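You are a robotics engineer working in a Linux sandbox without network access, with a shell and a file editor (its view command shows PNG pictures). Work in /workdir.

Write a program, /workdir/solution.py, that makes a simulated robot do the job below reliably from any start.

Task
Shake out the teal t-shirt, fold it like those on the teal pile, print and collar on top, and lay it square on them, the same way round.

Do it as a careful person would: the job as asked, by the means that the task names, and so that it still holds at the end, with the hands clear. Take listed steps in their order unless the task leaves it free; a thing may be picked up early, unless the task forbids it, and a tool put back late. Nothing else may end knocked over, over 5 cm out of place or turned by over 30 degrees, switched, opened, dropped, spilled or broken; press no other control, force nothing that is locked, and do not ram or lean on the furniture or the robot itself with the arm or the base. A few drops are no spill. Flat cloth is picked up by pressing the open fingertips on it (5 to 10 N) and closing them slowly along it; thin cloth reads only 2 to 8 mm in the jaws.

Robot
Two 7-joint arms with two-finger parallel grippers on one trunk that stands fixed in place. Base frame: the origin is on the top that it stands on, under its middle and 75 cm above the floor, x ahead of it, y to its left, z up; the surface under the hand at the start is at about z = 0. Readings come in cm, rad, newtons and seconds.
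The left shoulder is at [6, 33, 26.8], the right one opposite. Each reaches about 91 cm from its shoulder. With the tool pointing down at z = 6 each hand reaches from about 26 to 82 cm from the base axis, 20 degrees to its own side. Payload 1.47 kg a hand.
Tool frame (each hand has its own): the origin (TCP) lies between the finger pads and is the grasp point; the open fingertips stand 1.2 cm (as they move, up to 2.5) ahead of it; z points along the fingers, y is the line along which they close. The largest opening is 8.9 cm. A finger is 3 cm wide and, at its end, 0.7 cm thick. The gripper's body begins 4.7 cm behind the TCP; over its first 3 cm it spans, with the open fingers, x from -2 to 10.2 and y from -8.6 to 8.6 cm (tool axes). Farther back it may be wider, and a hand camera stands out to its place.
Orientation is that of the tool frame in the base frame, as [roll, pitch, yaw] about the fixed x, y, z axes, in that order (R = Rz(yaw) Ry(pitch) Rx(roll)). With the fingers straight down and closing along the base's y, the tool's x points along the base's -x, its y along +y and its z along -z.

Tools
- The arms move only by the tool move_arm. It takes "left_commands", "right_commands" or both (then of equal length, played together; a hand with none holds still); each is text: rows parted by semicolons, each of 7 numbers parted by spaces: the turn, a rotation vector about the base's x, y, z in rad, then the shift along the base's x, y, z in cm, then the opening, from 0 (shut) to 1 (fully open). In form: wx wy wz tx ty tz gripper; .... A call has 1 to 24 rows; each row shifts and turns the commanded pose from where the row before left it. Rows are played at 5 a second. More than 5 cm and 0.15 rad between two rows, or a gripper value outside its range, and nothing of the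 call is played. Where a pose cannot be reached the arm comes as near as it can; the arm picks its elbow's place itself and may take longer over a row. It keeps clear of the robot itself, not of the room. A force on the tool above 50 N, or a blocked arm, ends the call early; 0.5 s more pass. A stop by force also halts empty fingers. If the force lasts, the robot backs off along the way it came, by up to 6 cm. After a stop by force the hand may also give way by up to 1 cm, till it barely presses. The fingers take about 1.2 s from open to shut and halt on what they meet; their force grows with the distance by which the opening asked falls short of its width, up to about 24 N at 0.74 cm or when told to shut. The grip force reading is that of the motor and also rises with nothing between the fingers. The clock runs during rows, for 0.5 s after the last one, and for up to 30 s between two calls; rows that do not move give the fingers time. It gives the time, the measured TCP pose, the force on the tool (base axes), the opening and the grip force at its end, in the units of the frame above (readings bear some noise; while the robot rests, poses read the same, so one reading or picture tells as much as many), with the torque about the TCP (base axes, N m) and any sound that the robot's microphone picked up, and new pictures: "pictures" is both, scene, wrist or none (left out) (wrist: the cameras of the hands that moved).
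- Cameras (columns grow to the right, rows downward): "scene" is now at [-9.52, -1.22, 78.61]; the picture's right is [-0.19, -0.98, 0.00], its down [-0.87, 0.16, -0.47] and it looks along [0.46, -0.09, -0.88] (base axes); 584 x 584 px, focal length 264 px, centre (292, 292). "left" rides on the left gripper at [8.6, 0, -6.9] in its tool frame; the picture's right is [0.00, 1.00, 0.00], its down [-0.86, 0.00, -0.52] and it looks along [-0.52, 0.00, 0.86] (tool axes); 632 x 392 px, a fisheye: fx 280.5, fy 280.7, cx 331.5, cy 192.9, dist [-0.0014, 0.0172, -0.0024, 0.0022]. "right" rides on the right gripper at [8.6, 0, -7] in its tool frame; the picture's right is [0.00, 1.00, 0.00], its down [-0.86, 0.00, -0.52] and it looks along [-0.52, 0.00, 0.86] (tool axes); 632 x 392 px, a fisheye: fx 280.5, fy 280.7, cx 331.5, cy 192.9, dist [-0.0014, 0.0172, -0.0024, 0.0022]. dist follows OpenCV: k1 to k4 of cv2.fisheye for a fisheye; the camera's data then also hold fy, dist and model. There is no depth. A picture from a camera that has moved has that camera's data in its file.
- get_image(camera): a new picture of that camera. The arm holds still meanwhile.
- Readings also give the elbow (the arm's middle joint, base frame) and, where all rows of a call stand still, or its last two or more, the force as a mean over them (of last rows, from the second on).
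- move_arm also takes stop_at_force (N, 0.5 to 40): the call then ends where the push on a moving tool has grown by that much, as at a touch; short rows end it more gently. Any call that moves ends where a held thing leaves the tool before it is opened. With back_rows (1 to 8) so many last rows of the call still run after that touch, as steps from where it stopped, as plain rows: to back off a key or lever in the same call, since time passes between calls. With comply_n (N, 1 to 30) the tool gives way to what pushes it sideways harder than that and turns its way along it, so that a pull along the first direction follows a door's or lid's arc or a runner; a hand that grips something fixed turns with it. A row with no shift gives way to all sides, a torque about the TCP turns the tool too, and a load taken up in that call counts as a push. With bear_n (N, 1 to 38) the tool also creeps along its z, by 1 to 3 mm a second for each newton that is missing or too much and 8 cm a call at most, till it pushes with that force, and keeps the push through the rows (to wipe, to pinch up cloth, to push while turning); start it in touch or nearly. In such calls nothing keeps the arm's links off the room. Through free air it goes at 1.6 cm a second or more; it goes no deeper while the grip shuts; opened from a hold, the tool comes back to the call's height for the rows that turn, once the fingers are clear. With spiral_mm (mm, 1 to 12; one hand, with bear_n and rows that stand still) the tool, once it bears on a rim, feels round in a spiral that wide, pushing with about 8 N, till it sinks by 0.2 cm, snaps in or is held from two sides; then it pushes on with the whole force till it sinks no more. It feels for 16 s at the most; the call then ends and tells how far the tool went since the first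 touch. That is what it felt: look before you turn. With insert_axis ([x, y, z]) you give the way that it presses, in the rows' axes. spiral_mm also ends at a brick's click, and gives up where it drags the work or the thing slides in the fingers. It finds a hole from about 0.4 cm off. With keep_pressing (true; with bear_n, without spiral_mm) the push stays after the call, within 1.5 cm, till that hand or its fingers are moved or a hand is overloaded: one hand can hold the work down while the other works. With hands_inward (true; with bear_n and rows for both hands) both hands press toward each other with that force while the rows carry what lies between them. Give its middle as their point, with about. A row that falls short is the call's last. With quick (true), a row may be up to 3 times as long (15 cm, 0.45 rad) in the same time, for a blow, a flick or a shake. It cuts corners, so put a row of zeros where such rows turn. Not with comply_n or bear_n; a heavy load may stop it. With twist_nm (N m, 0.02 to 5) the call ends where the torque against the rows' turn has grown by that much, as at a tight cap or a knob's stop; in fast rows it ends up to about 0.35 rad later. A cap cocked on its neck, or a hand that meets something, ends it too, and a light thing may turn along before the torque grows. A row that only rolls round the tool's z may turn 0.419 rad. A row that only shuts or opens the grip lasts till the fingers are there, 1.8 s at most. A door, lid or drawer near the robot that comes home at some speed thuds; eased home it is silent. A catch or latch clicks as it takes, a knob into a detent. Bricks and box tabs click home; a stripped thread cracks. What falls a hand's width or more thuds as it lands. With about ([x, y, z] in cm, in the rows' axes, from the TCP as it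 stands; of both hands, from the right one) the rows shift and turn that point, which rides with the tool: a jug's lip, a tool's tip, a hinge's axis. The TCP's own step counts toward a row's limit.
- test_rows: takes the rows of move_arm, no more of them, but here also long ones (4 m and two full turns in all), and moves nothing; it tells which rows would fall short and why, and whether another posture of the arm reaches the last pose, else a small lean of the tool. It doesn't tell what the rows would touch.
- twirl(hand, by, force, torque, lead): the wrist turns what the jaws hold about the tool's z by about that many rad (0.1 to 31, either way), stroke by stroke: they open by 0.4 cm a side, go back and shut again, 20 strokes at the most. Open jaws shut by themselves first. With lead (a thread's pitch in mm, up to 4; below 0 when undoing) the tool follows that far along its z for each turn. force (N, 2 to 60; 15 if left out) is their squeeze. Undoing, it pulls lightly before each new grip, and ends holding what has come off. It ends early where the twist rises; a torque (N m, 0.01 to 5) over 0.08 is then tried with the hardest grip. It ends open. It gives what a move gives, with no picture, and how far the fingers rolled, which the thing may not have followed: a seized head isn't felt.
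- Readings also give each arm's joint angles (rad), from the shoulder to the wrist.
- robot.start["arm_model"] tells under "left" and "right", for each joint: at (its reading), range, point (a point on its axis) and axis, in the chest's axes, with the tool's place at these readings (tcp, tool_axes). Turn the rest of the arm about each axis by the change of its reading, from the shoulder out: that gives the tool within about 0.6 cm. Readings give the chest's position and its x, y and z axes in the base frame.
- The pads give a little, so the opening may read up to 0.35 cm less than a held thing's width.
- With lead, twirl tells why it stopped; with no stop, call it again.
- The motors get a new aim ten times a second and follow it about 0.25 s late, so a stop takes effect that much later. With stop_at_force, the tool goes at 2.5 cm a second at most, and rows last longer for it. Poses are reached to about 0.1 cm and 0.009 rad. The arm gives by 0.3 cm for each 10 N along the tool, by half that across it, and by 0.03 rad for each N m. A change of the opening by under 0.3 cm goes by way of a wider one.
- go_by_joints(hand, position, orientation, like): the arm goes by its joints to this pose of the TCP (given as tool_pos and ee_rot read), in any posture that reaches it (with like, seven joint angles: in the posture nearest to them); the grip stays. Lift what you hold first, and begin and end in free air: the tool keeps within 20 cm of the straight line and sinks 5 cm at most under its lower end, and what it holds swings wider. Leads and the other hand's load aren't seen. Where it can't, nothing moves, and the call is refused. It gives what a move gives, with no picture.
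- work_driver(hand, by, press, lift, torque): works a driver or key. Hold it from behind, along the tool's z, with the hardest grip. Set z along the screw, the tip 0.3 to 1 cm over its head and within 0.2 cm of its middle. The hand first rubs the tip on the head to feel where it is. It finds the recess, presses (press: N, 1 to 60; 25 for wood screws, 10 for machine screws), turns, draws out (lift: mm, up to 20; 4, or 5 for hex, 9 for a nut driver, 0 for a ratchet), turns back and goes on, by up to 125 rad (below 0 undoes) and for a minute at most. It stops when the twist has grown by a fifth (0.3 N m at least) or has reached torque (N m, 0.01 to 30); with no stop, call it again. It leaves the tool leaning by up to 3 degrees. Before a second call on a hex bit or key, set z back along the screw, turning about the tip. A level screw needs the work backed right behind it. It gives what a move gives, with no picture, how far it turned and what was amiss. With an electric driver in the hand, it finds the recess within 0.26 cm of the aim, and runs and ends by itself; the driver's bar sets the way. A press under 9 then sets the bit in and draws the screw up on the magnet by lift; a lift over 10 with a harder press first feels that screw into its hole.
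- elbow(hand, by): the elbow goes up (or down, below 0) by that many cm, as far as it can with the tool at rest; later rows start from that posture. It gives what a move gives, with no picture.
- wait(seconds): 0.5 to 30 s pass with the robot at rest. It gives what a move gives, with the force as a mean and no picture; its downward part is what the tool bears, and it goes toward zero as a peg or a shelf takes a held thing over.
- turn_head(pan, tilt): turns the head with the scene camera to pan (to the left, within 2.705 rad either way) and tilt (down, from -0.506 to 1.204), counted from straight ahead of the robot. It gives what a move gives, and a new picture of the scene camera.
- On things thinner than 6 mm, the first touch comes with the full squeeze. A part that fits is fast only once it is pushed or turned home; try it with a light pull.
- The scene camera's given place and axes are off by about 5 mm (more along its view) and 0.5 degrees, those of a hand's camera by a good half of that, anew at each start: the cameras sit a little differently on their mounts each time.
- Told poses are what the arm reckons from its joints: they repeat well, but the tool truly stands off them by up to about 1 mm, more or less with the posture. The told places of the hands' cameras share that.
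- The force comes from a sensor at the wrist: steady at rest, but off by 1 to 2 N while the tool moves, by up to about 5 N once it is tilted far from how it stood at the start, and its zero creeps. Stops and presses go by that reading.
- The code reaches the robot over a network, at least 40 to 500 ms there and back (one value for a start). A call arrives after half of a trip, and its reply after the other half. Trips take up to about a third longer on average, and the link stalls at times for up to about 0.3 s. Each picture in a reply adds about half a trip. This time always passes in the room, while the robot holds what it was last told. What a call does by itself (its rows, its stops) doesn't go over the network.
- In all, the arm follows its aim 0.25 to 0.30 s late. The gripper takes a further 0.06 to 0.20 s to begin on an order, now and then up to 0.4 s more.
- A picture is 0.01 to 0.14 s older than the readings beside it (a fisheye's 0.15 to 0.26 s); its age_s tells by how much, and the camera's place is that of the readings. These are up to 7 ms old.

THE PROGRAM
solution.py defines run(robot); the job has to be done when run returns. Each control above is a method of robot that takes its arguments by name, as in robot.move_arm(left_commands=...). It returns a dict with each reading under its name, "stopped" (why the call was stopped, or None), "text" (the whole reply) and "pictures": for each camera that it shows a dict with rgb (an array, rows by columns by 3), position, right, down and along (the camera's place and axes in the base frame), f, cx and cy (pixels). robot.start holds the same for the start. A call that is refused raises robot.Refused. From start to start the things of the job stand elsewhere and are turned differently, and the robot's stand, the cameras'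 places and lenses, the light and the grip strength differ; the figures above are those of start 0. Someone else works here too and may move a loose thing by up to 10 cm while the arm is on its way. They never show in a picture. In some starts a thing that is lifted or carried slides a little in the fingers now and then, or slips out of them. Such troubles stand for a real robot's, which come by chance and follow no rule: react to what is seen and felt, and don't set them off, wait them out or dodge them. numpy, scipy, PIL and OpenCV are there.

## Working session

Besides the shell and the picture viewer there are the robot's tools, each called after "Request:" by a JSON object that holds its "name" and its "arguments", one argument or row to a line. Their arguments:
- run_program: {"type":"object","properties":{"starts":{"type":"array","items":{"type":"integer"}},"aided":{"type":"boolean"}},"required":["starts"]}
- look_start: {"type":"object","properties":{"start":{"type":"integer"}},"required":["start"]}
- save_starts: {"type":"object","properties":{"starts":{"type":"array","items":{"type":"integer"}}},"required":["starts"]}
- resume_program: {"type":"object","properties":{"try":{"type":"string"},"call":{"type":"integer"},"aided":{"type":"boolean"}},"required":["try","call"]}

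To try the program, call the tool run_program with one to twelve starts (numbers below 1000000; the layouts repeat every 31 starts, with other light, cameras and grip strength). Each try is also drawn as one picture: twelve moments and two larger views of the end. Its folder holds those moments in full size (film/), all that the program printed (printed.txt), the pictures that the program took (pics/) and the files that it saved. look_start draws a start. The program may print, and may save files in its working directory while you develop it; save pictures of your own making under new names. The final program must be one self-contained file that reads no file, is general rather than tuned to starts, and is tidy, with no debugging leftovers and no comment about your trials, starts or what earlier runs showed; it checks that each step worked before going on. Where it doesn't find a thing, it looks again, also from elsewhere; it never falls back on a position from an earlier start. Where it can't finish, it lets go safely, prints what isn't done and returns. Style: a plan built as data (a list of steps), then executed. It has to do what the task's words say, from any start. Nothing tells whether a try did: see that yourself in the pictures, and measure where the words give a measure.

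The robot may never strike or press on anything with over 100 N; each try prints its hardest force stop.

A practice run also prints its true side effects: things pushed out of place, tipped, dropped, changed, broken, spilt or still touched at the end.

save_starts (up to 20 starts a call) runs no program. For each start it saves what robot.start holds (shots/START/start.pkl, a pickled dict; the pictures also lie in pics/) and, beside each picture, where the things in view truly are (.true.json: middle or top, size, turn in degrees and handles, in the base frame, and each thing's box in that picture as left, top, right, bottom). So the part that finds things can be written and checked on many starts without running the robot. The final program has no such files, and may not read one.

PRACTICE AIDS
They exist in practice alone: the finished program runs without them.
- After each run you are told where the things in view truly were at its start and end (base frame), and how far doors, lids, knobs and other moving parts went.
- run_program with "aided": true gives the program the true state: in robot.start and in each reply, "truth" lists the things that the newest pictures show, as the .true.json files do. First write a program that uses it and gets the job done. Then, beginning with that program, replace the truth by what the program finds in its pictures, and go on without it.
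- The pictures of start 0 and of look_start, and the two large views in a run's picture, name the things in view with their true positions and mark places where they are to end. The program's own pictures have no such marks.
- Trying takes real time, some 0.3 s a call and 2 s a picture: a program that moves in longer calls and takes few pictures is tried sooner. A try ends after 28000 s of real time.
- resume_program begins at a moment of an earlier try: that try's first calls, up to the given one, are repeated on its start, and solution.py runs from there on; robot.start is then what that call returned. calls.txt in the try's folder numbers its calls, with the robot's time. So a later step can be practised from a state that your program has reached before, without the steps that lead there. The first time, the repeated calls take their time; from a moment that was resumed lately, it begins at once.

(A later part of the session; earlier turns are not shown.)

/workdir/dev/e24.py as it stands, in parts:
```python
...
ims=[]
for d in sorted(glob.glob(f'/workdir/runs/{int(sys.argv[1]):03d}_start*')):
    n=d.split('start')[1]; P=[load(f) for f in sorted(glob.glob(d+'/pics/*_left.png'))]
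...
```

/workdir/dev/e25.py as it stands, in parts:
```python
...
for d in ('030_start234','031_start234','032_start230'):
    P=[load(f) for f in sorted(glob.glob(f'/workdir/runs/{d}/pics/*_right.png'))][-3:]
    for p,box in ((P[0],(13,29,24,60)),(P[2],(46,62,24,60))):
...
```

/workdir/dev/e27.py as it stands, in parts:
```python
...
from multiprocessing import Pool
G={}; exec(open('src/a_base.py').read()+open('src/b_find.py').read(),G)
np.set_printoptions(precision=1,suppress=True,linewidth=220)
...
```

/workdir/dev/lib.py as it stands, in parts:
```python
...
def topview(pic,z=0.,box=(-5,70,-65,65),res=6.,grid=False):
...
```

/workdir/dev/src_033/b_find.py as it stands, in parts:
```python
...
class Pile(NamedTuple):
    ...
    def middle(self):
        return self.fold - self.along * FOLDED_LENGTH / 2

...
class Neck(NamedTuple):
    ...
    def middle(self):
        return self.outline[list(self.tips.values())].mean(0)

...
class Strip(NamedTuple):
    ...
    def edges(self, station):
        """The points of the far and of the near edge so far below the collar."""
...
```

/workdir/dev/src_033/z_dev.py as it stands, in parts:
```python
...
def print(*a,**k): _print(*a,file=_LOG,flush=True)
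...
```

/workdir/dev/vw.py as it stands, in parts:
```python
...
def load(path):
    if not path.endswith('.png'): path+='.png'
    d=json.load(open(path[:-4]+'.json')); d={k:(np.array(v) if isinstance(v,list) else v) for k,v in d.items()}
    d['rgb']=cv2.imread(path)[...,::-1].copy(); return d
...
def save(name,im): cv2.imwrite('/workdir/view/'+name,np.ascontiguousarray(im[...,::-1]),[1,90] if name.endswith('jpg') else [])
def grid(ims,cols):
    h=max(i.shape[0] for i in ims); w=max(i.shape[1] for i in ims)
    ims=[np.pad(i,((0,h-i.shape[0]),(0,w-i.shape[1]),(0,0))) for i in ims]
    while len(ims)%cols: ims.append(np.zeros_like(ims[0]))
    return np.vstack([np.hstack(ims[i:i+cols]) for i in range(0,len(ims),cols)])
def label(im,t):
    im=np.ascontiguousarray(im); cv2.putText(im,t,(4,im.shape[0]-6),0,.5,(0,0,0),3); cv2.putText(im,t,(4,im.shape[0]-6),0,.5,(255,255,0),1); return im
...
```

```bash
cd /workdir; sed -n 481,961p solution.py
```

```text
        """Moves straight from waypoint to waypoint; each is a pose for the left hand, the right one, or both."""
        hands = [hand for hand in HANDS if any(hand in waypoint for waypoint in waypoints)]
        now, paths = {hand: np.array(self.aim[hand]) for hand in hands}, {hand: [] for hand in hands}
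        for waypoint in waypoints:
            goal = {hand: np.array(waypoint.get(hand, now[hand])) for hand in hands}
            count = max(1, *(math.ceil(max(distance(goal[h][:3], now[h][:3]) / step,
                                           distance(goal[h][3:6], now[h][3:6]) / 7.2)) for h in hands))
            for hand in hands:
                paths[hand] += [Pose(*row) for row in np.linspace(now[hand], goal[hand], count + 1)[1:]]
            now = goal
        self.play(paths)

    def swing(self, poses):
        """Goes by the joints, elbow up and with the wrist wound so that the later turns stay in its range."""
        waiting = list(poses)
        for _ in range(2 * len(poses)):
            hand = waiting.pop(0)
            pose = poses[hand]
            shoulder, wrist = -SIDE[hand] * np.radians(bearing(hand, pose) + np.array([0, 180 - pose.yaw]))
            like = [float(shoulder), -0.3, 0, 2.1, 0, 1.3, float(wrist)]
            try:
                self.reading = self.robot.go_by_joints(hand=hand, position=pose.place.tolist(), like=like,
                                                       orientation=pose.turn.as_euler("xyz").tolist())
                self.aim[hand] = pose.but(grip=self.aim[hand].grip)
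            except self.robot.Refused:
                waiting.append(hand)
            if not waiting:
                return
        raise Trouble(f"the {waiting[0]} hand cannot get above the shirt")

    def keep_elbows_up(self):
        """Raises an elbow that has sagged backward or outward, where the room is."""
        for hand in HANDS:
            x, y, z = self.reading[hand + "_elbow"]
            if z < 55 and (x < -3 or abs(y) > 50):
                with suppress(self.robot.Refused):
                    self.reading = self.robot.elbow(hand=hand, by=min(56.5 - z, 12))

    def pinch(self, hands, force, least_width):
        """Presses the open fingertips on the cloth and shuts them along it."""
        self.send({hand: [self.aim[hand]] * 3 + [self.aim[hand].but(grip=0.0)] for hand in hands}, bear_n=force)
        for hand in hands:
            self.aim[hand] = Pose(*self.place(hand), *self.aim[hand][3:6])
        if min(self.reading[hand + "_width"] for hand in hands) < least_width:
            raise Trouble("the fingers caught too little cloth")
        self.carriers |= set(hands)

    def let_go(self, grip=0.45, hands=HANDS):
        self.carriers -= set(hands)
        self.send({hand: [self.aim[hand].but(grip=max(grip, self.aim[hand].grip))] for hand in hands})

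    def rise(self, hands=HANDS):
        """Lets go and takes the hands up from the table."""
        self.let_go(hands=hands)
        self.go({hand: self.aim[hand].but(z=max(self.aim[hand].z, 14)) for hand in hands})


# ---------------------------------------------------------------- the steps

BESIDE_PILE = 50.8                      # from the pile's middle to that of the spread shirt
FARTHEST_PINCH = 57.3                   # x up to which both fingertips are on the table
WRIST_SPARE = 35                        # by which a yaw must exceed the hand's bearing to keep the wrist in range
WIDE = 0.77                             # opening for a pinch that holds well or has to catch two layers
SHOULDER_POINT = 12                     # along the seam from the collar's tip
SIDE_SPAN, DIAGONAL_SPAN = 55.8, 60     # between the hands when they hold the shirt by one side, or diagonally
FOLD_ON_SEAM, FOLD_ON_HEM = 6.5, 11.8   # the far fold line, from the collar's tip and from the hem's corner
COLLAR_WIDTH, HEM_WIDTH = 22.6, 24.3    # of the strip, which widens toward both ends while it hangs
STRIP_X = 40.5                          # where the strip's centre line is laid
TRAIL_Y = -4                            # the y about which a hanging shirt is laid down
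HALF_LINE, SKEW = 35.6, 0.5             # the pinches across the strip: how far below the collar, how far off square
FAR_INSET, NEAR_INSET = 4.5, 3.9        # and how far inside its edges
APART = 12                              # lean that keeps the wrists apart when the hands are close
TAUT = 1.0                              # by which the hands draw apart to keep the half line straight
SHIRT_TOP = PILE_TOP + 1.5              # height at which the edge of the shirt on the pile is seen


def both(left, right):
    return {"left": left, "right": right}


def edge_pinch(point, inward, depth, grip=0.45):
    """Open fingers so far inside a point of the cloth's edge, closing along that edge."""
    x, y = point + depth * inward
    return Pose(min(x, FARTHEST_PINCH), y, 3.4, nearest_angle(heading(inward), 90), grip=grip)


def across_strip(middle, yaw, span, z, left_back=0.0, right_in=APART, grip=0.0):
    """Fingertips to both sides of the middle, leaning toward each other; the left ones also toward the collar."""
    out = way(yaw)
    left = Pose(*(middle + out * span / 2), z, yaw, *(perp(out) * left_back - out * APART), grip)
    right = Pose(*(middle - out * span / 2), z, yaw + 5, *(out * right_in), grip)
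    return both(left.by_fingertips(), right.by_fingertips())


class Job:
    """What the steps hand on to each other, and the moves that several of them share."""

    def __init__(self, robot):
        self.robot, self.arms = robot, Arms(robot)
        self.pile = self.outline = self.span = self.pinches = None
        self.ends = cycle((-1, 1))      # the side from which a crumpled shirt is picked up, try by try

    @property
    def lane(self):
        """The y about which the shirt is spread and folded."""
        return self.pile.middle[1] - BESIDE_PILE

    def abreast(self, x, z, span, lean=0.0, aside=0.0):
        """Both hands at one x and z, to the sides of the lane."""
        return {hand: Pose(x, self.lane + aside + SIDE[hand] * span / 2, z, lean_x=lean) for hand in HANDS}

    def shirt_in(self, picture):
        return shirt_outline(picture, self.pile)

    def search(self, hand, finder):
        """What the finder finds in the hand's picture; failing that, in pictures from nearby."""
        home = self.arms.aim[hand]
        for shift in ((0, 0, 0), (3, 0, 8), (4, -8, 4), (4, 8, 4)):
            if any(shift):
                self.arms.go({hand: home.shifted(*shift)})
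            try:
                return finder(self.arms.look(hand))
            except Trouble as trouble:
                missed = trouble
        self.arms.go({hand: home})
        raise missed

    def may_pinch(self, hand, pose):
        """Whether the pose is ahead of the hand's own arm, and clear of the pile and of what stands to the right."""
        ahead = distance(pose.place[:2], SHOULDERS[hand]) > 20 and -70 < SIDE[hand] * bearing(hand, pose) < 65
        return ahead and -46 < pose.y - self.lane < 35.5

    def take(self, poses, seen=None, force=7, least_width=ONE_LAYER, via=()):
        """Lowers the open fingers on the cloth, makes sure that it still lies as seen, and pinches it."""
        if not all(self.may_pinch(hand, pose) for hand, pose in poses.items()):
            raise Trouble("the place to pinch is off the free part of the table")
        poses = {hand: pose.but(yaw=max(pose.yaw, bearing(hand, pose) + WRIST_SPARE)) for hand, pose in poses.items()}
        try:
            self.arms.go(*via, {hand: pose.shifted(z=7) for hand, pose in poses.items()}, poses)
            for hand, outline in (seen or {}).items():
                if not still_there(self.arms.look(hand), outline, poses[hand].place[:2]):
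                    raise Trouble("the shirt no longer lies where it was seen")
            self.span = distance(*(aim[:2] for aim in self.arms.aim.values()))
            self.arms.pinch(poses, force, least_width)
        except Trouble:
            self.arms.rise(poses)
            raise

    def shake(self, span):
        """Lifts the shirt taut, carries it beyond the table's edge and shakes it there."""
        high, low = (self.abreast(68, z, span, 45) for z in (52, 40))
        self.arms.go(self.abreast(40, 30, np.clip(self.span, 46, span)), self.abreast(46, 53, span - 5, 20), high)
        if self.arms.load(HANDS) > 12:
            raise Trouble("there is too little cloth between the hands")
        beats = [low, low, high, high] * 2 + [low]
        self.arms.play({hand: [beat[hand] for beat in beats] for hand in HANDS}, quick=True)

    def draw_in(self, span, hands=HANDS):
        """Draws the shirt over the table's edge toward the robot, which lays it flat; these hands then let go."""
        def at(x, z, lean, left_ahead=0):
            poses = self.abreast(x, z, span, lean)
            return both(poses["left"].shifted(x=-left_ahead), poses["right"])

        self.arms.go(at(66, 14, 10), at(48, 7, -15), at(29, 6, -35, 3.2), at(23.5, 5, -40, 4.6))
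        self.arms.let_go(hands=hands)
        self.arms.go({hand: self.arms.aim[hand].shifted(x=3, z=6) for hand in hands})

    def parked(self, hand):
        return Pose(46, self.lane + SIDE[hand] * 50, 34, 100, grip=1)

    def trail(self, hand, free):
        """Lets the shirt hang from one hand and lays its lowest end on the table, on the free hand's side."""
        if free in self.arms.carriers and self.arms.load(HANDS) > 8:
            slack = 10 * unit(self.arms.place(hand) - self.arms.place(free))
            self.arms.send({free: [self.arms.aim[free].shifted(*slack)]})
        self.arms.let_go(0.7, [free])
        aim, side = self.arms.aim[free], SIDE[hand]
        self.arms.go({free: aim.but(x=max(aim.x, 32), y=aim.y - 8 * side, z=np.clip(aim.z + 10, 22, 44))},
                     {free: self.parked(free)})
        aim = self.arms.aim[hand]
        x, z, lean = (64, 62, 45) if aim.x > TABLE_EDGE else (48, max(aim.z, 40), 10)
        self.arms.go({hand: aim.but(x=x, y=min(aim.y, 15), z=z, lean_x=lean)},
                     {hand: Pose(43, TRAIL_Y - 11 * side, 77, 90, 52, -45 * side)},
                     {hand: Pose(44, TRAIL_Y + 17 * side, 40, 90, 10)})
        self.arms.keep_elbows_up()

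    def take_end(self, hand, outward):
        self.arms.go({hand: Pose(44, TRAIL_Y - 3 + 13 * SIDE[hand], 28, grip=WIDE)})
        outline = self.search(hand, self.shirt_in)
        self.take({hand: edge_pinch(*find_end(outline, outward), 4.5, WIDE)})

    def edge_on_pile(self):
        """The shirt's outline as seen from above the pile: how far along and across it from its middle."""
        def edge(picture):
            found = outlines(teal_mask(top_view(picture, SHIRT_TOP)) & filled(self.pile.corners(15)))
            if not found or not shows_print(picture, found[0], SHIRT_TOP):
                raise Trouble("the print does not show on the pile")
            return found[0] - self.pile.middle

        self.arms.go({"left": Pose(45, self.pile.middle[1], 40, 180, grip=1)})
        outline = self.search("left", edge)
        return outline @ self.pile.along, outline @ perp(self.pile.along)

    def give_up(self):
        """Lays down on the table what the hands still carry, and takes them clear."""
        with suppress(Trouble, self.robot.Refused):
            if self.arms.carriers:
                hand, free = self.arms.carrier_first()
                self.trail(hand, free)
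                self.arms.go({hand: Pose(42, self.lane, 8)})
        for hand in HANDS:
            with suppress(Trouble, self.robot.Refused):
                self.arms.rise([hand])


def survey(job):
    for turn in (None, (0.0, 1.05), (0.4, 0.95), (-0.4, 0.95)):
        if turn:
            job.robot.turn_head(pan=turn[0], tilt=turn[1])
        try:
            picture = job.arms.look("scene")
            job.pile = job.pile or spot_pile(picture)
            job.outline = job.shirt_in(picture)
            return
        except Trouble as trouble:
            missed = trouble
    raise missed


def take_by_side(job):
    """The right hand pinches the far shoulder, the left one the far corner of the hem."""
    def hem_corner(picture):
        outline = job.shirt_in(picture)
        return outline, find_hem_corner(outline, neck)

    left_end, right_end = (find_end(job.outline, (0, SIDE[hand]))[0] for hand in HANDS)
    job.arms.swing(both(Pose(np.clip(left_end[0], 32, 50), left_end[1] - 3, 20, lean_x=-15),
                        Pose(np.clip(right_end[0] + 4, 39, 50), min(right_end[1] + 3, left_end[1] - 35), 24)))
    neck = job.search("right", lambda picture: find_neck(job.shirt_in(picture)))
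    outline, corner = job.search("left", hem_corner)
    left, right = edge_pinch(*corner, 5.2, WIDE), edge_pinch(*neck.shoulder(1, SHOULDER_POINT), 2.2)
    if left.y - right.y < 25 or distance(left.place, right.place) > SIDE_SPAN + 6:
        raise Trouble("the shoulder and the corner do not belong to one side")
    job.take(both(left, right), both(outline, neck.outline))


def shake_out(job):
    job.shake(SIDE_SPAN)


def spread(job):
    job.draw_in(SIDE_SPAN)


def take_by_fold_line(job):
    """Pinches the shoulder and the hem where the far side is to be folded under."""
    def collar(picture):
        outline = job.shirt_in(picture)
        if not shows_print(picture, outline):
            raise Trouble("the print is not on top")
        return find_neck(outline)

    def hem(picture):
        outline = job.shirt_in(picture)
        return outline, *find_hem(outline, neck)

    job.arms.go(both(Pose(43, job.lane + 26, 30, grip=0.45), Pose(43, job.lane - 26, 37, grip=0.45)))
    neck = job.search("right", collar)
    outline, corner, across = job.search("left", hem)
    poses = both(edge_pinch(corner - across * FOLD_ON_HEM, -perp(across), 3, 0.5),
                 edge_pinch(*neck.shoulder(1, FOLD_ON_SEAM), 3))
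    job.take({hand: pose.but(yaw=90) for hand, pose in poses.items()}, both(outline, neck.outline))


def fold_sides(job):
    """The far side drops behind the lifted fold line; the near one is laid down first and then covered."""
    def at(x, z, lean, slack=0):
        return job.abreast(x, z, job.span + 2 - slack, lean, aside=-1)

    widths = both(HEM_WIDTH, COLLAR_WIDTH)
    above_near_edge = {hand: pose.shifted(x=-widths[hand] / 2, z=widths[hand])
                       for hand, pose in at(STRIP_X + 0.7, 4.7, -28).items()}
    at_far_edge = {hand: pose.shifted(x=widths[hand] / 2) for hand, pose in at(STRIP_X + 0.9, 4.5, -35).items()}
    job.arms.go(at(50, 20, 0, slack=2), at(49.5, 54, 20))
    job.arms.go(at(49.5, 52, 15), above_near_edge, step=3)
    job.arms.go(at_far_edge, step=3)
    job.arms.let_go(0.3)
    job.arms.go({hand: aim.shifted(x=3, z=4.5) for hand, aim in job.arms.aim.items()})


def take_by_half_line(job):
    """Pinches both layers of the strip at two points across its middle."""
    def neat_strip(picture):
        strip = find_strip(job.shirt_in(picture))
        widths = [distance(*strip.edges(station)) for station in range(8, 62, 6)]
        if abs(strip.length - SHIRT_LENGTH) > 5 or np.abs(np.subtract(widths, HEM_WIDTH)).max() > 5:
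            raise Trouble("the sides are not folded under evenly")
        if not shows_print(picture, strip.outline):
            raise Trouble("the print is not on top")
        return strip

    pile_y = job.pile.middle[1]
    job.arms.go(both(Pose(50, pile_y - 12, 25, 110, grip=1), Pose(52, job.lane - 21, 25, 130, grip=1)),
                both(Pose(45, pile_y, 38, 180, grip=1), Pose(49, job.lane - 1, 36, 185, grip=1)))
    job.pile = job.search("left", measure_pile)
    strip = job.search("right", neat_strip)
    far, near = strip.edges(HALF_LINE)
    far, near = far + unit(near - far) * FAR_INSET, near + unit(far - near) * NEAR_INSET
    job.pinches = ((far + near) / 2, nearest_angle(heading(far - near), 180) + SKEW, distance(far, near))
    clear_of_pile = {"left": Pose(36, job.lane + 19, 25, 180, APART, grip=WIDE)}
    job.take(across_strip(*job.pinches, z=1.3, grip=WIDE), both(strip.outline, strip.outline),
             force=8, least_width=TWO_LAYERS, via=[clear_of_pile])
    job.span = distance(far, near) + TAUT


def halve(job):
    """Lifts the strip until both halves hang side by side."""
    middle, yaw, _ = job.pinches
    job.arms.go(across_strip(middle, yaw, job.span, 14, 18),
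                across_strip(np.array([middle[0] - 3, max(middle[1], -12)]), yaw, job.span, 40, 30), step=3.5)
    job.arms.keep_elbows_up()


def lay_on_pile(job):
    """Turns the shirt in the air, sets its ends on the pile's collar edge and lays it down toward the fold."""
    def over_pile(before_fold, height, left_back, spare):
        spot = pile.spot(before_fold, aside=(FAR_INSET - NEAR_INSET) / 2 + before_fold / 100)
        return across_strip(spot, pile_yaw, job.span, PILE_TOP + height, left_back, reaching - spare)

    (middle, yaw, _), pile = job.pinches, job.pile
    pile_yaw = heading(pile.along) + 90
    reaching = np.clip(2.4 * (pile.fold[1] - job.span / 2 - 17), 37, 42)    # the right hand's lean, which lets it reach
    halfway = np.array([35, (middle[1] + pile.fold[1]) / 2 - 3])
    job.arms.go(across_strip(halfway, (yaw + pile_yaw) / 2, job.span, 42, 36),
                over_pile(31, 38, 38, 7), over_pile(33.8, 36.5, 38, 7), step=3)
    job.arms.keep_elbows_up()
    job.arms.go(over_pile(33.8, 31.9, 38, 7), over_pile(22, 19.5, 30, 12),
                over_pile(6.1, 3, 25, 0), over_pile(2.5, 2.6, 25, 0), step=2.5)
    job.arms.let_go(0.3)
    left, right = job.arms.aim.values()
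    job.arms.go(both(left.shifted(x=2, y=1, z=7), right.shifted(x=-1, y=-5, z=6)))


def pat_flat(job):
    """Presses the fold flat, and the place where the sleeves lie inside."""
    pile = job.pile
    job.arms.go({"right": Pose(44, pile.middle[1] - 35, 26, 95, grip=1)})
    for before_fold, height, lean in ((2.5, 1.4, 0), (23, 2.0, -20)):
        for aside in (8.5, -8.5):
            pose = Pose(*pile.spot(before_fold, aside), PILE_TOP + height, 180, lean, grip=0.6).by_fingertips()
            job.arms.go(*({"left": pose.shifted(z=z)} for z in (7, 0, 0, 7)), step=3.5)


def tuck_in(job):
    """Scoops a side that sticks out back over the pile, with the shut fingers."""
    def fingertips(out, z):
        return {"left": Pose(*job.pile.spot(before_fold, side * out), z, 180, -25).by_fingertips()}

    half = FOLDED_WIDTH / 2
    for _ in range(3):
        s, t = job.edge_on_pile()
        worst = np.argmax(np.abs(t))
        before_fold, side, reach = FOLDED_LENGTH / 2 - np.clip(s[worst], -13, 13), np.sign(t[worst]), abs(t[worst])
        if not half + 1.6 < reach < half + 6:
            return
        job.arms.go(fingertips(reach + 2.5, 14), fingertips(reach + 2.5, 2.3))
        job.arms.go(fingertips(half + 2.6, 3.2), fingertips(half + 1.5, PILE_TOP + 0.4),
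                    *[fingertips(half - 0.5, PILE_TOP + 0.7)] * 2, step=1)
        job.arms.go(fingertips(half + 1.7, PILE_TOP + 1), fingertips(half + 2.7, 14))


def inspect(job):
    s, t = job.edge_on_pile()
    over = max(np.abs(s).max() - FOLDED_LENGTH / 2 - 1.4, np.abs(t).max() - FOLDED_WIDTH / 2 - 1)
    if over > 2.5:
        raise Trouble(f"the shirt overhangs the pile by {over:.1f} cm")


# ---------------------------------------------------------------- a shirt that has slipped or lies crumpled

def take_off_pile(job):
    """The right hand pinches the shirt on the pile by its nearer shoulder."""
    pose = Pose(*job.pile.spot(26, -8), PILE_TOP + 6, 110, grip=0.45)
    job.arms.go({"left": Pose(44, job.pile.middle[1] + 20, 40, 150, grip=1)})
    job.arms.go({"right": pose.shifted(z=7)}, {"right": pose})
    job.arms.pinch(["right"], 7, ONE_LAYER)


def take_by_end(job):
    """Lifts the shirt anyhow, and passes it to the other hand by the end that hangs lowest."""
    if not job.arms.carriers:
        job.arms.rise()
        job.arms.swing({hand: job.parked(hand) for hand in HANDS})
        job.take_end("right", (1, next(job.ends)))
    hand, free = job.arms.carrier_first()
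    job.trail(hand, free)
    job.take_end(free, (0, SIDE[free]))
    job.arms.let_go(hands=[hand])


def take_by_diagonal(job):
    """The free hand takes the lowest end, which is opposite the corner that the shirt hangs from."""
    if not job.arms.carriers:
        raise Trouble("no hand holds it")
    hand, free = job.arms.carrier_first()
    job.trail(hand, free)
    job.take_end(free, (0, SIDE[free]))


def spread_diagonal(job):
    """Lays the shirt down with its hanging sleeve away from the robot; the left hand keeps the hem's corner."""
    job.shake(DIAGONAL_SPAN)
    job.draw_in(DIAGONAL_SPAN, ["right"])


def take_by_shoulder(job):
    """The right hand pinches the far shoulder, which is on the same side as the corner in the left hand."""
    job.arms.go({"right": Pose(46, job.lane - 28, 36, grip=0.45)})
    job.take({"right": edge_pinch(*find_shoulder(job.search("right", job.shirt_in)), 2.5)})


def clear_view(job):
    job.arms.rise()
    job.arms.go({hand: job.parked(hand) for hand in HANDS})


# ---------------------------------------------------------------- the plan

class Step(NamedTuple):
    what: str
    do: Callable
    again_from: tuple = ()      # the steps to go on from after its first, second, ... failure


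PLAN = [
    Step("find the shirt and the pile", survey),
    Step("take the shirt by a shoulder and a hem corner", take_by_side, (clear_view, take_by_end) * 4),
    Step("shake it out", shake_out, (take_by_diagonal,) * 3),
    Step("spread it", spread, (take_by_diagonal,) * 3),
    Step("take it by its far fold line", take_by_fold_line, (take_by_fold_line, clear_view) * 4),
    Step("fold its sides under", fold_sides, (take_by_diagonal,) * 3),
    Step("take it across its middle", take_by_half_line, (take_by_half_line, take_by_half_line, take_by_end) * 2),
    Step("fold it in half", halve, (take_by_end,) * 2),
    Step("lay it on the pile", lay_on_pile, (take_by_end,) * 2),
    Step("pat it flat", pat_flat, (tuck_in,)),
    Step("tuck in what sticks out", tuck_in, (inspect,)),
    Step("see that it lies square", inspect, (take_off_pile,)),
]

UNTANGLE = [
    Step("take it off the pile", take_off_pile, (take_off_pile,)),
    Step("take it by one end", take_by_end, (take_by_end,) * 3),
    Step("take it by opposite corners", take_by_diagonal, (take_by_end,) * 4),
    Step("spread it from these", spread_diagonal, (take_by_diagonal,) * 3),
    Step("take it by a shoulder again", take_by_shoulder, (take_by_shoulder, take_by_diagonal) * 2),
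    *PLAN[2:],
]

LOOK_AGAIN = [Step("take the hands out of the view", clear_view, (survey,)), *PLAN]


def steps_from(first):
    return next(steps[k:] for steps in (LOOK_AGAIN, UNTANGLE) for k, step in enumerate(steps) if step.do is first)


def run(robot):
    job, to_do = Job(robot), list(PLAN)
    ways_on = {step.do: list(step.again_from) for step in LOOK_AGAIN + UNTANGLE}
    while to_do:
        step = to_do[0]
        try:
            step.do(job)
            to_do.pop(0)
        except (Trouble, ValueError, robot.Refused) as trouble:
            print(f"Could not {step.what}: {trouble}.")
            if job.arms.blocked or not ways_on[step.do]:
                job.give_up()
                print("Not done: " + "; ".join(step.what for step in to_do) + ".")
                return
            to_do = steps_from(ways_on[step.do].pop(0))
    print("The shirt lies folded on the pile.")
```

```bash
cd /workdir/dev; cat vw.py | head -50; cat > e30.py <<'EOF'
import sys,glob,numpy as np
from vw import load,topview,label,grid,save,cv2
G={}; exec(open('src/a_base.py').read()+open('src/b_find.py').read(),G)
np.set_printoptions(precision=1,suppress=True,linewidth=220)
ims=[]
for d in sorted(glob.glob(f'/workdir/runs/{int(sys.argv[1]):03d}_start*')):
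    n=d.split('start')[1]
    pile=G['spot_pile'](load(d+'/pics/001_scene.png'))
    R=[load(f) for f in sorted(glob.glob(d+'/pics/*_right.png'))]
    c=[p for p in R if p['position'][2]>40 and p['position'][0]>53]
    if not c: print(n,'none'); continue
    p=c[0]
    st=G['find_strip'](G['shirt_outline'](p,pile))
    print(n,'len %.1f'%st.length,'collar',st.collar,'hdg %.1f'%G['heading'](st.along),'w',np.array([G['distance'](*st.edges(s)) for s in range(4,68,6)]))
    y=pile.middle[1]-50.8
    g=topview(p,0.6,box=(22,60,y-40,y+38),res=7.).astype(float)
    im=np.ascontiguousarray(np.clip(g*135/np.median(g[100:170,150:400,1]),0,255).astype(np.uint8))
    ims.append(label(im,n))
save('v.jpg',grid(ims,3))
EOF
python3 e30.py 34; for s in 290 298 294 300; do echo == $s; cut -c1-200 /workdir/runs/034_start$s/calls.txt | head -5; done
```

```text
import sys,json,glob,os
sys.path.insert(0,'/workdir/dev')
from lib import *
def load(path):
    if not path.endswith('.png'): path+='.png'
    d=json.load(open(path[:-4]+'.json')); d={k:(np.array(v) if isinstance(v,list) else v) for k,v in d.items()}
    d['rgb']=cv2.imread(path)[...,::-1].copy(); return d
def bright(im,g=.7): return (255*(im/255.)**g).astype(np.uint8)
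def save(name,im): cv2.imwrite('/workdir/view/'+name,np.ascontiguousarray(im[...,::-1]),[1,90] if name.endswith('jpg') else [])
def grid(ims,cols):
    h=max(i.shape[0] for i in ims); w=max(i.shape[1] for i in ims)
    ims=[np.pad(i,((0,h-i.shape[0]),(0,w-i.shape[1]),(0,0))) for i in ims]
    while len(ims)%cols: ims.append(np.zeros_like(ims[0]))
    return np.vstack([np.hstack(ims[i:i+cols]) for i in range(0,len(ims),cols)])
def label(im,t):
    im=np.ascontiguousarray(im); cv2.putText(im,t,(4,im.shape[0]-6),0,.5,(0,0,0),3); cv2.putText(im,t,(4,im.shape[0]-6),0,.5,(255,255,0),1); return im
def rundir(n):
    return sorted(glob.glob(f'/workdir/runs/{int(n):03d}_*'))[0]
def nth(run,s,cam,k):
    return load(sorted(glob.glob(f'/workdir/runs/{run:03d}_start{s}*/pics/*_{cam}.png'))[k])
if __name__=='__main__':
    # vw.py RUN cols scale pattern...
    d=rundir(sys.argv[1]); cols=int(sys.argv[2]); sc=float(sys.argv[3]); ims=[]
    for pat in sys.argv[4:]:
        top=pat.startswith('T'); pat=pat.lstrip('T')
        for f in sorted(glob.glob(f'{d}/pics/{pat}*.png') if not pat.startswith('F') else glob.glob(f'{d}/film/{pat[1:]}*')):
            if pat.startswith('F'): im=cv2.imread(f)[...,::-1]
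            else:
                p=load(f); im=topview(p,0.5,grid=True) if top else p['rgb']
            ims.append(label(cv2.resize(bright(im),None,fx=sc,fy=sc,interpolation=cv2.INTER_AREA if sc<1 else cv2.INTER_CUBIC),os.path.basename(f)[:-4]))
    save('v.jpg',grid(ims,cols))
290 len 68.5 collar [ 40.3 -54.3] hdg 89.1 w [22.5 24.2 24.5 24.6 25.2 25.4 25.7 25.7 25.7 25.7 25.3]
291 len 66.8 collar [ 40.7 -45.2] hdg 89.3 w [22.9 23.8 23.7 23.9 24.5 24.7 24.5 24.2 24.2 24.6 24.4]
292 len 66.3 collar [ 40.5 -43.6] hdg 90.2 w [20.7 21.2 21.5 22.3 20.7 23.8 24.  24.2 24.3 23.5 24.5]
293 len 67.9 collar [ 39.8 -46.6] hdg 88.7 w [23.8 25.3 25.2 25.1 25.  24.9 24.7 24.8 24.7 24.7 25.6]
294 len 68.5 collar [ 39.5 -46.7] hdg 89.3 w [14.4 23.7 24.  24.2 24.3 24.2 24.2 24.3 24.8 25.  25.2]
295 len 67.7 collar [ 40.2 -45.2] hdg 89.2 w [21.9 23.2 23.2 23.3 23.7 23.7 23.8 24.  24.  24.2 25.8]
296 len 69.2 collar [ 40.6 -46.1] hdg 90.0 w [23.3 24.4 24.8 25.1 25.4 25.5 25.5 25.8 25.6 26.  26.7]
297 len 69.0 collar [ 40.7 -50.5] hdg 88.9 w [23.8 24.2 24.  24.  24.2 24.5 24.7 24.6 24.3 24.5 25.8]
298 len 67.8 collar [ 40.4 -47.6] hdg 88.8 w [23.1 23.8 23.8 24.3 24.5 24.7 24.8 24.8 24.8 25.2 25.3]
299 len 68.8 collar [ 40.6 -45.4] hdg 89.5 w [23.6 24.5 24.8 24.9 25.6 25.8 26.1 26.  24.7 25.3 26.2]
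300 len 69.3 collar [ 39.7 -51.5] hdg 88.6 w [23.1 24.2 24.3 24.5 24.9 25.3 25.5 25.5 25.5 25.2 24.8]
301 len 67.7 collar [ 40.6 -44.6] hdg 89.2 w [23.2 24.7 24.8 25.  25.3 25.7 25.7 25.8 25.1 25.  25.3]
== 290
1 0.1 s get_image
2 2.8 s go_by_joints
3 8.2 s go_by_joints
4 8.4 s get_image
5 8.7 s get_image
== 298
1 0.2 s get_image
2 2.9 s go_by_joints
3 8.6 s go_by_joints
4 9.0 s get_image
5 9.6 s get_image
== 294
1 0.1 s get_image
2 2.5 s go_by_joints
3 7.9 s go_by_joints
4 8.0 s get_image
5 8.3 s get_image
== 300
1 0.4 s get_image
2 3.4 s go_by_joints
3 8.9 s go_by_joints
4 9.2 s get_image
5 9.7 s get_image
```

View /workdir/view/v.jpg

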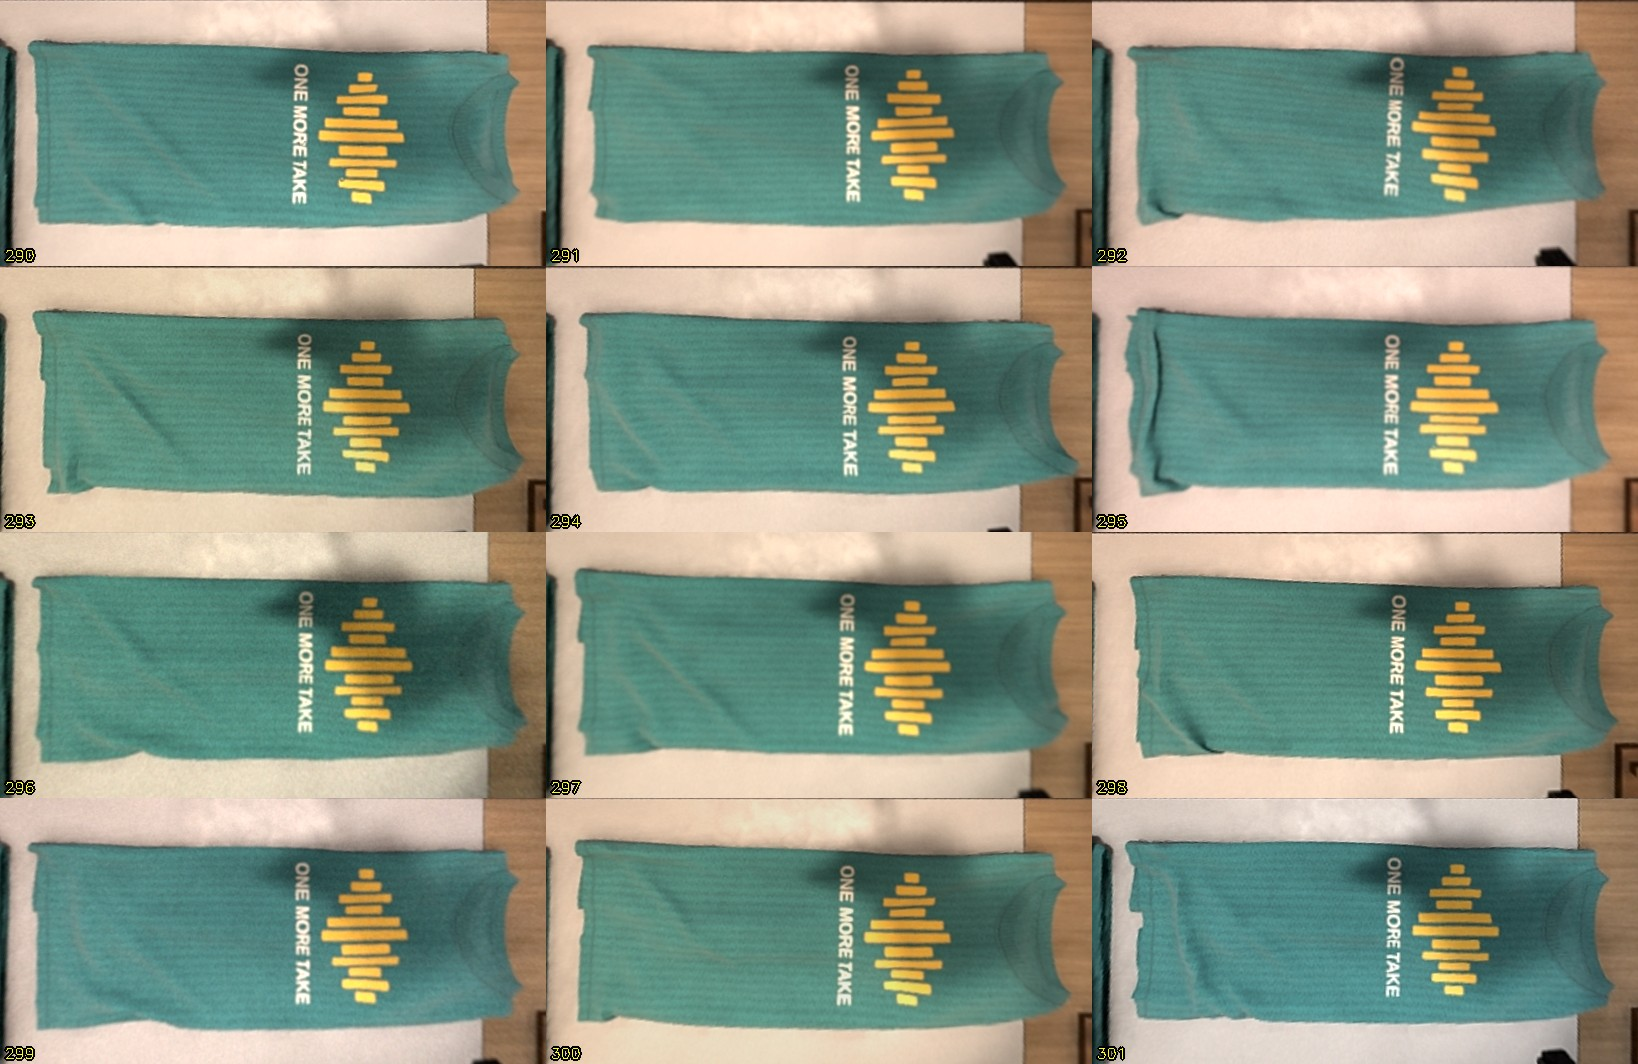

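```bash
cd /workdir; for d in runs/034_start*; do cmp -s solution.py $d/solution.py && echo -n "same " || echo -n "DIFF "; done; echo; grep -nE "open\(|imread|imwrite|np\.load|pickle|truth|os\.|sleep" solution.py || echo "no file access, truth or sleeps"; cat runs/034_start*/printed.txt | sort | uniq -c
```

```text
same same same same same same same same same same same same 
no file access, truth or sleeps
     12 The shirt lies folded on the pile.
```

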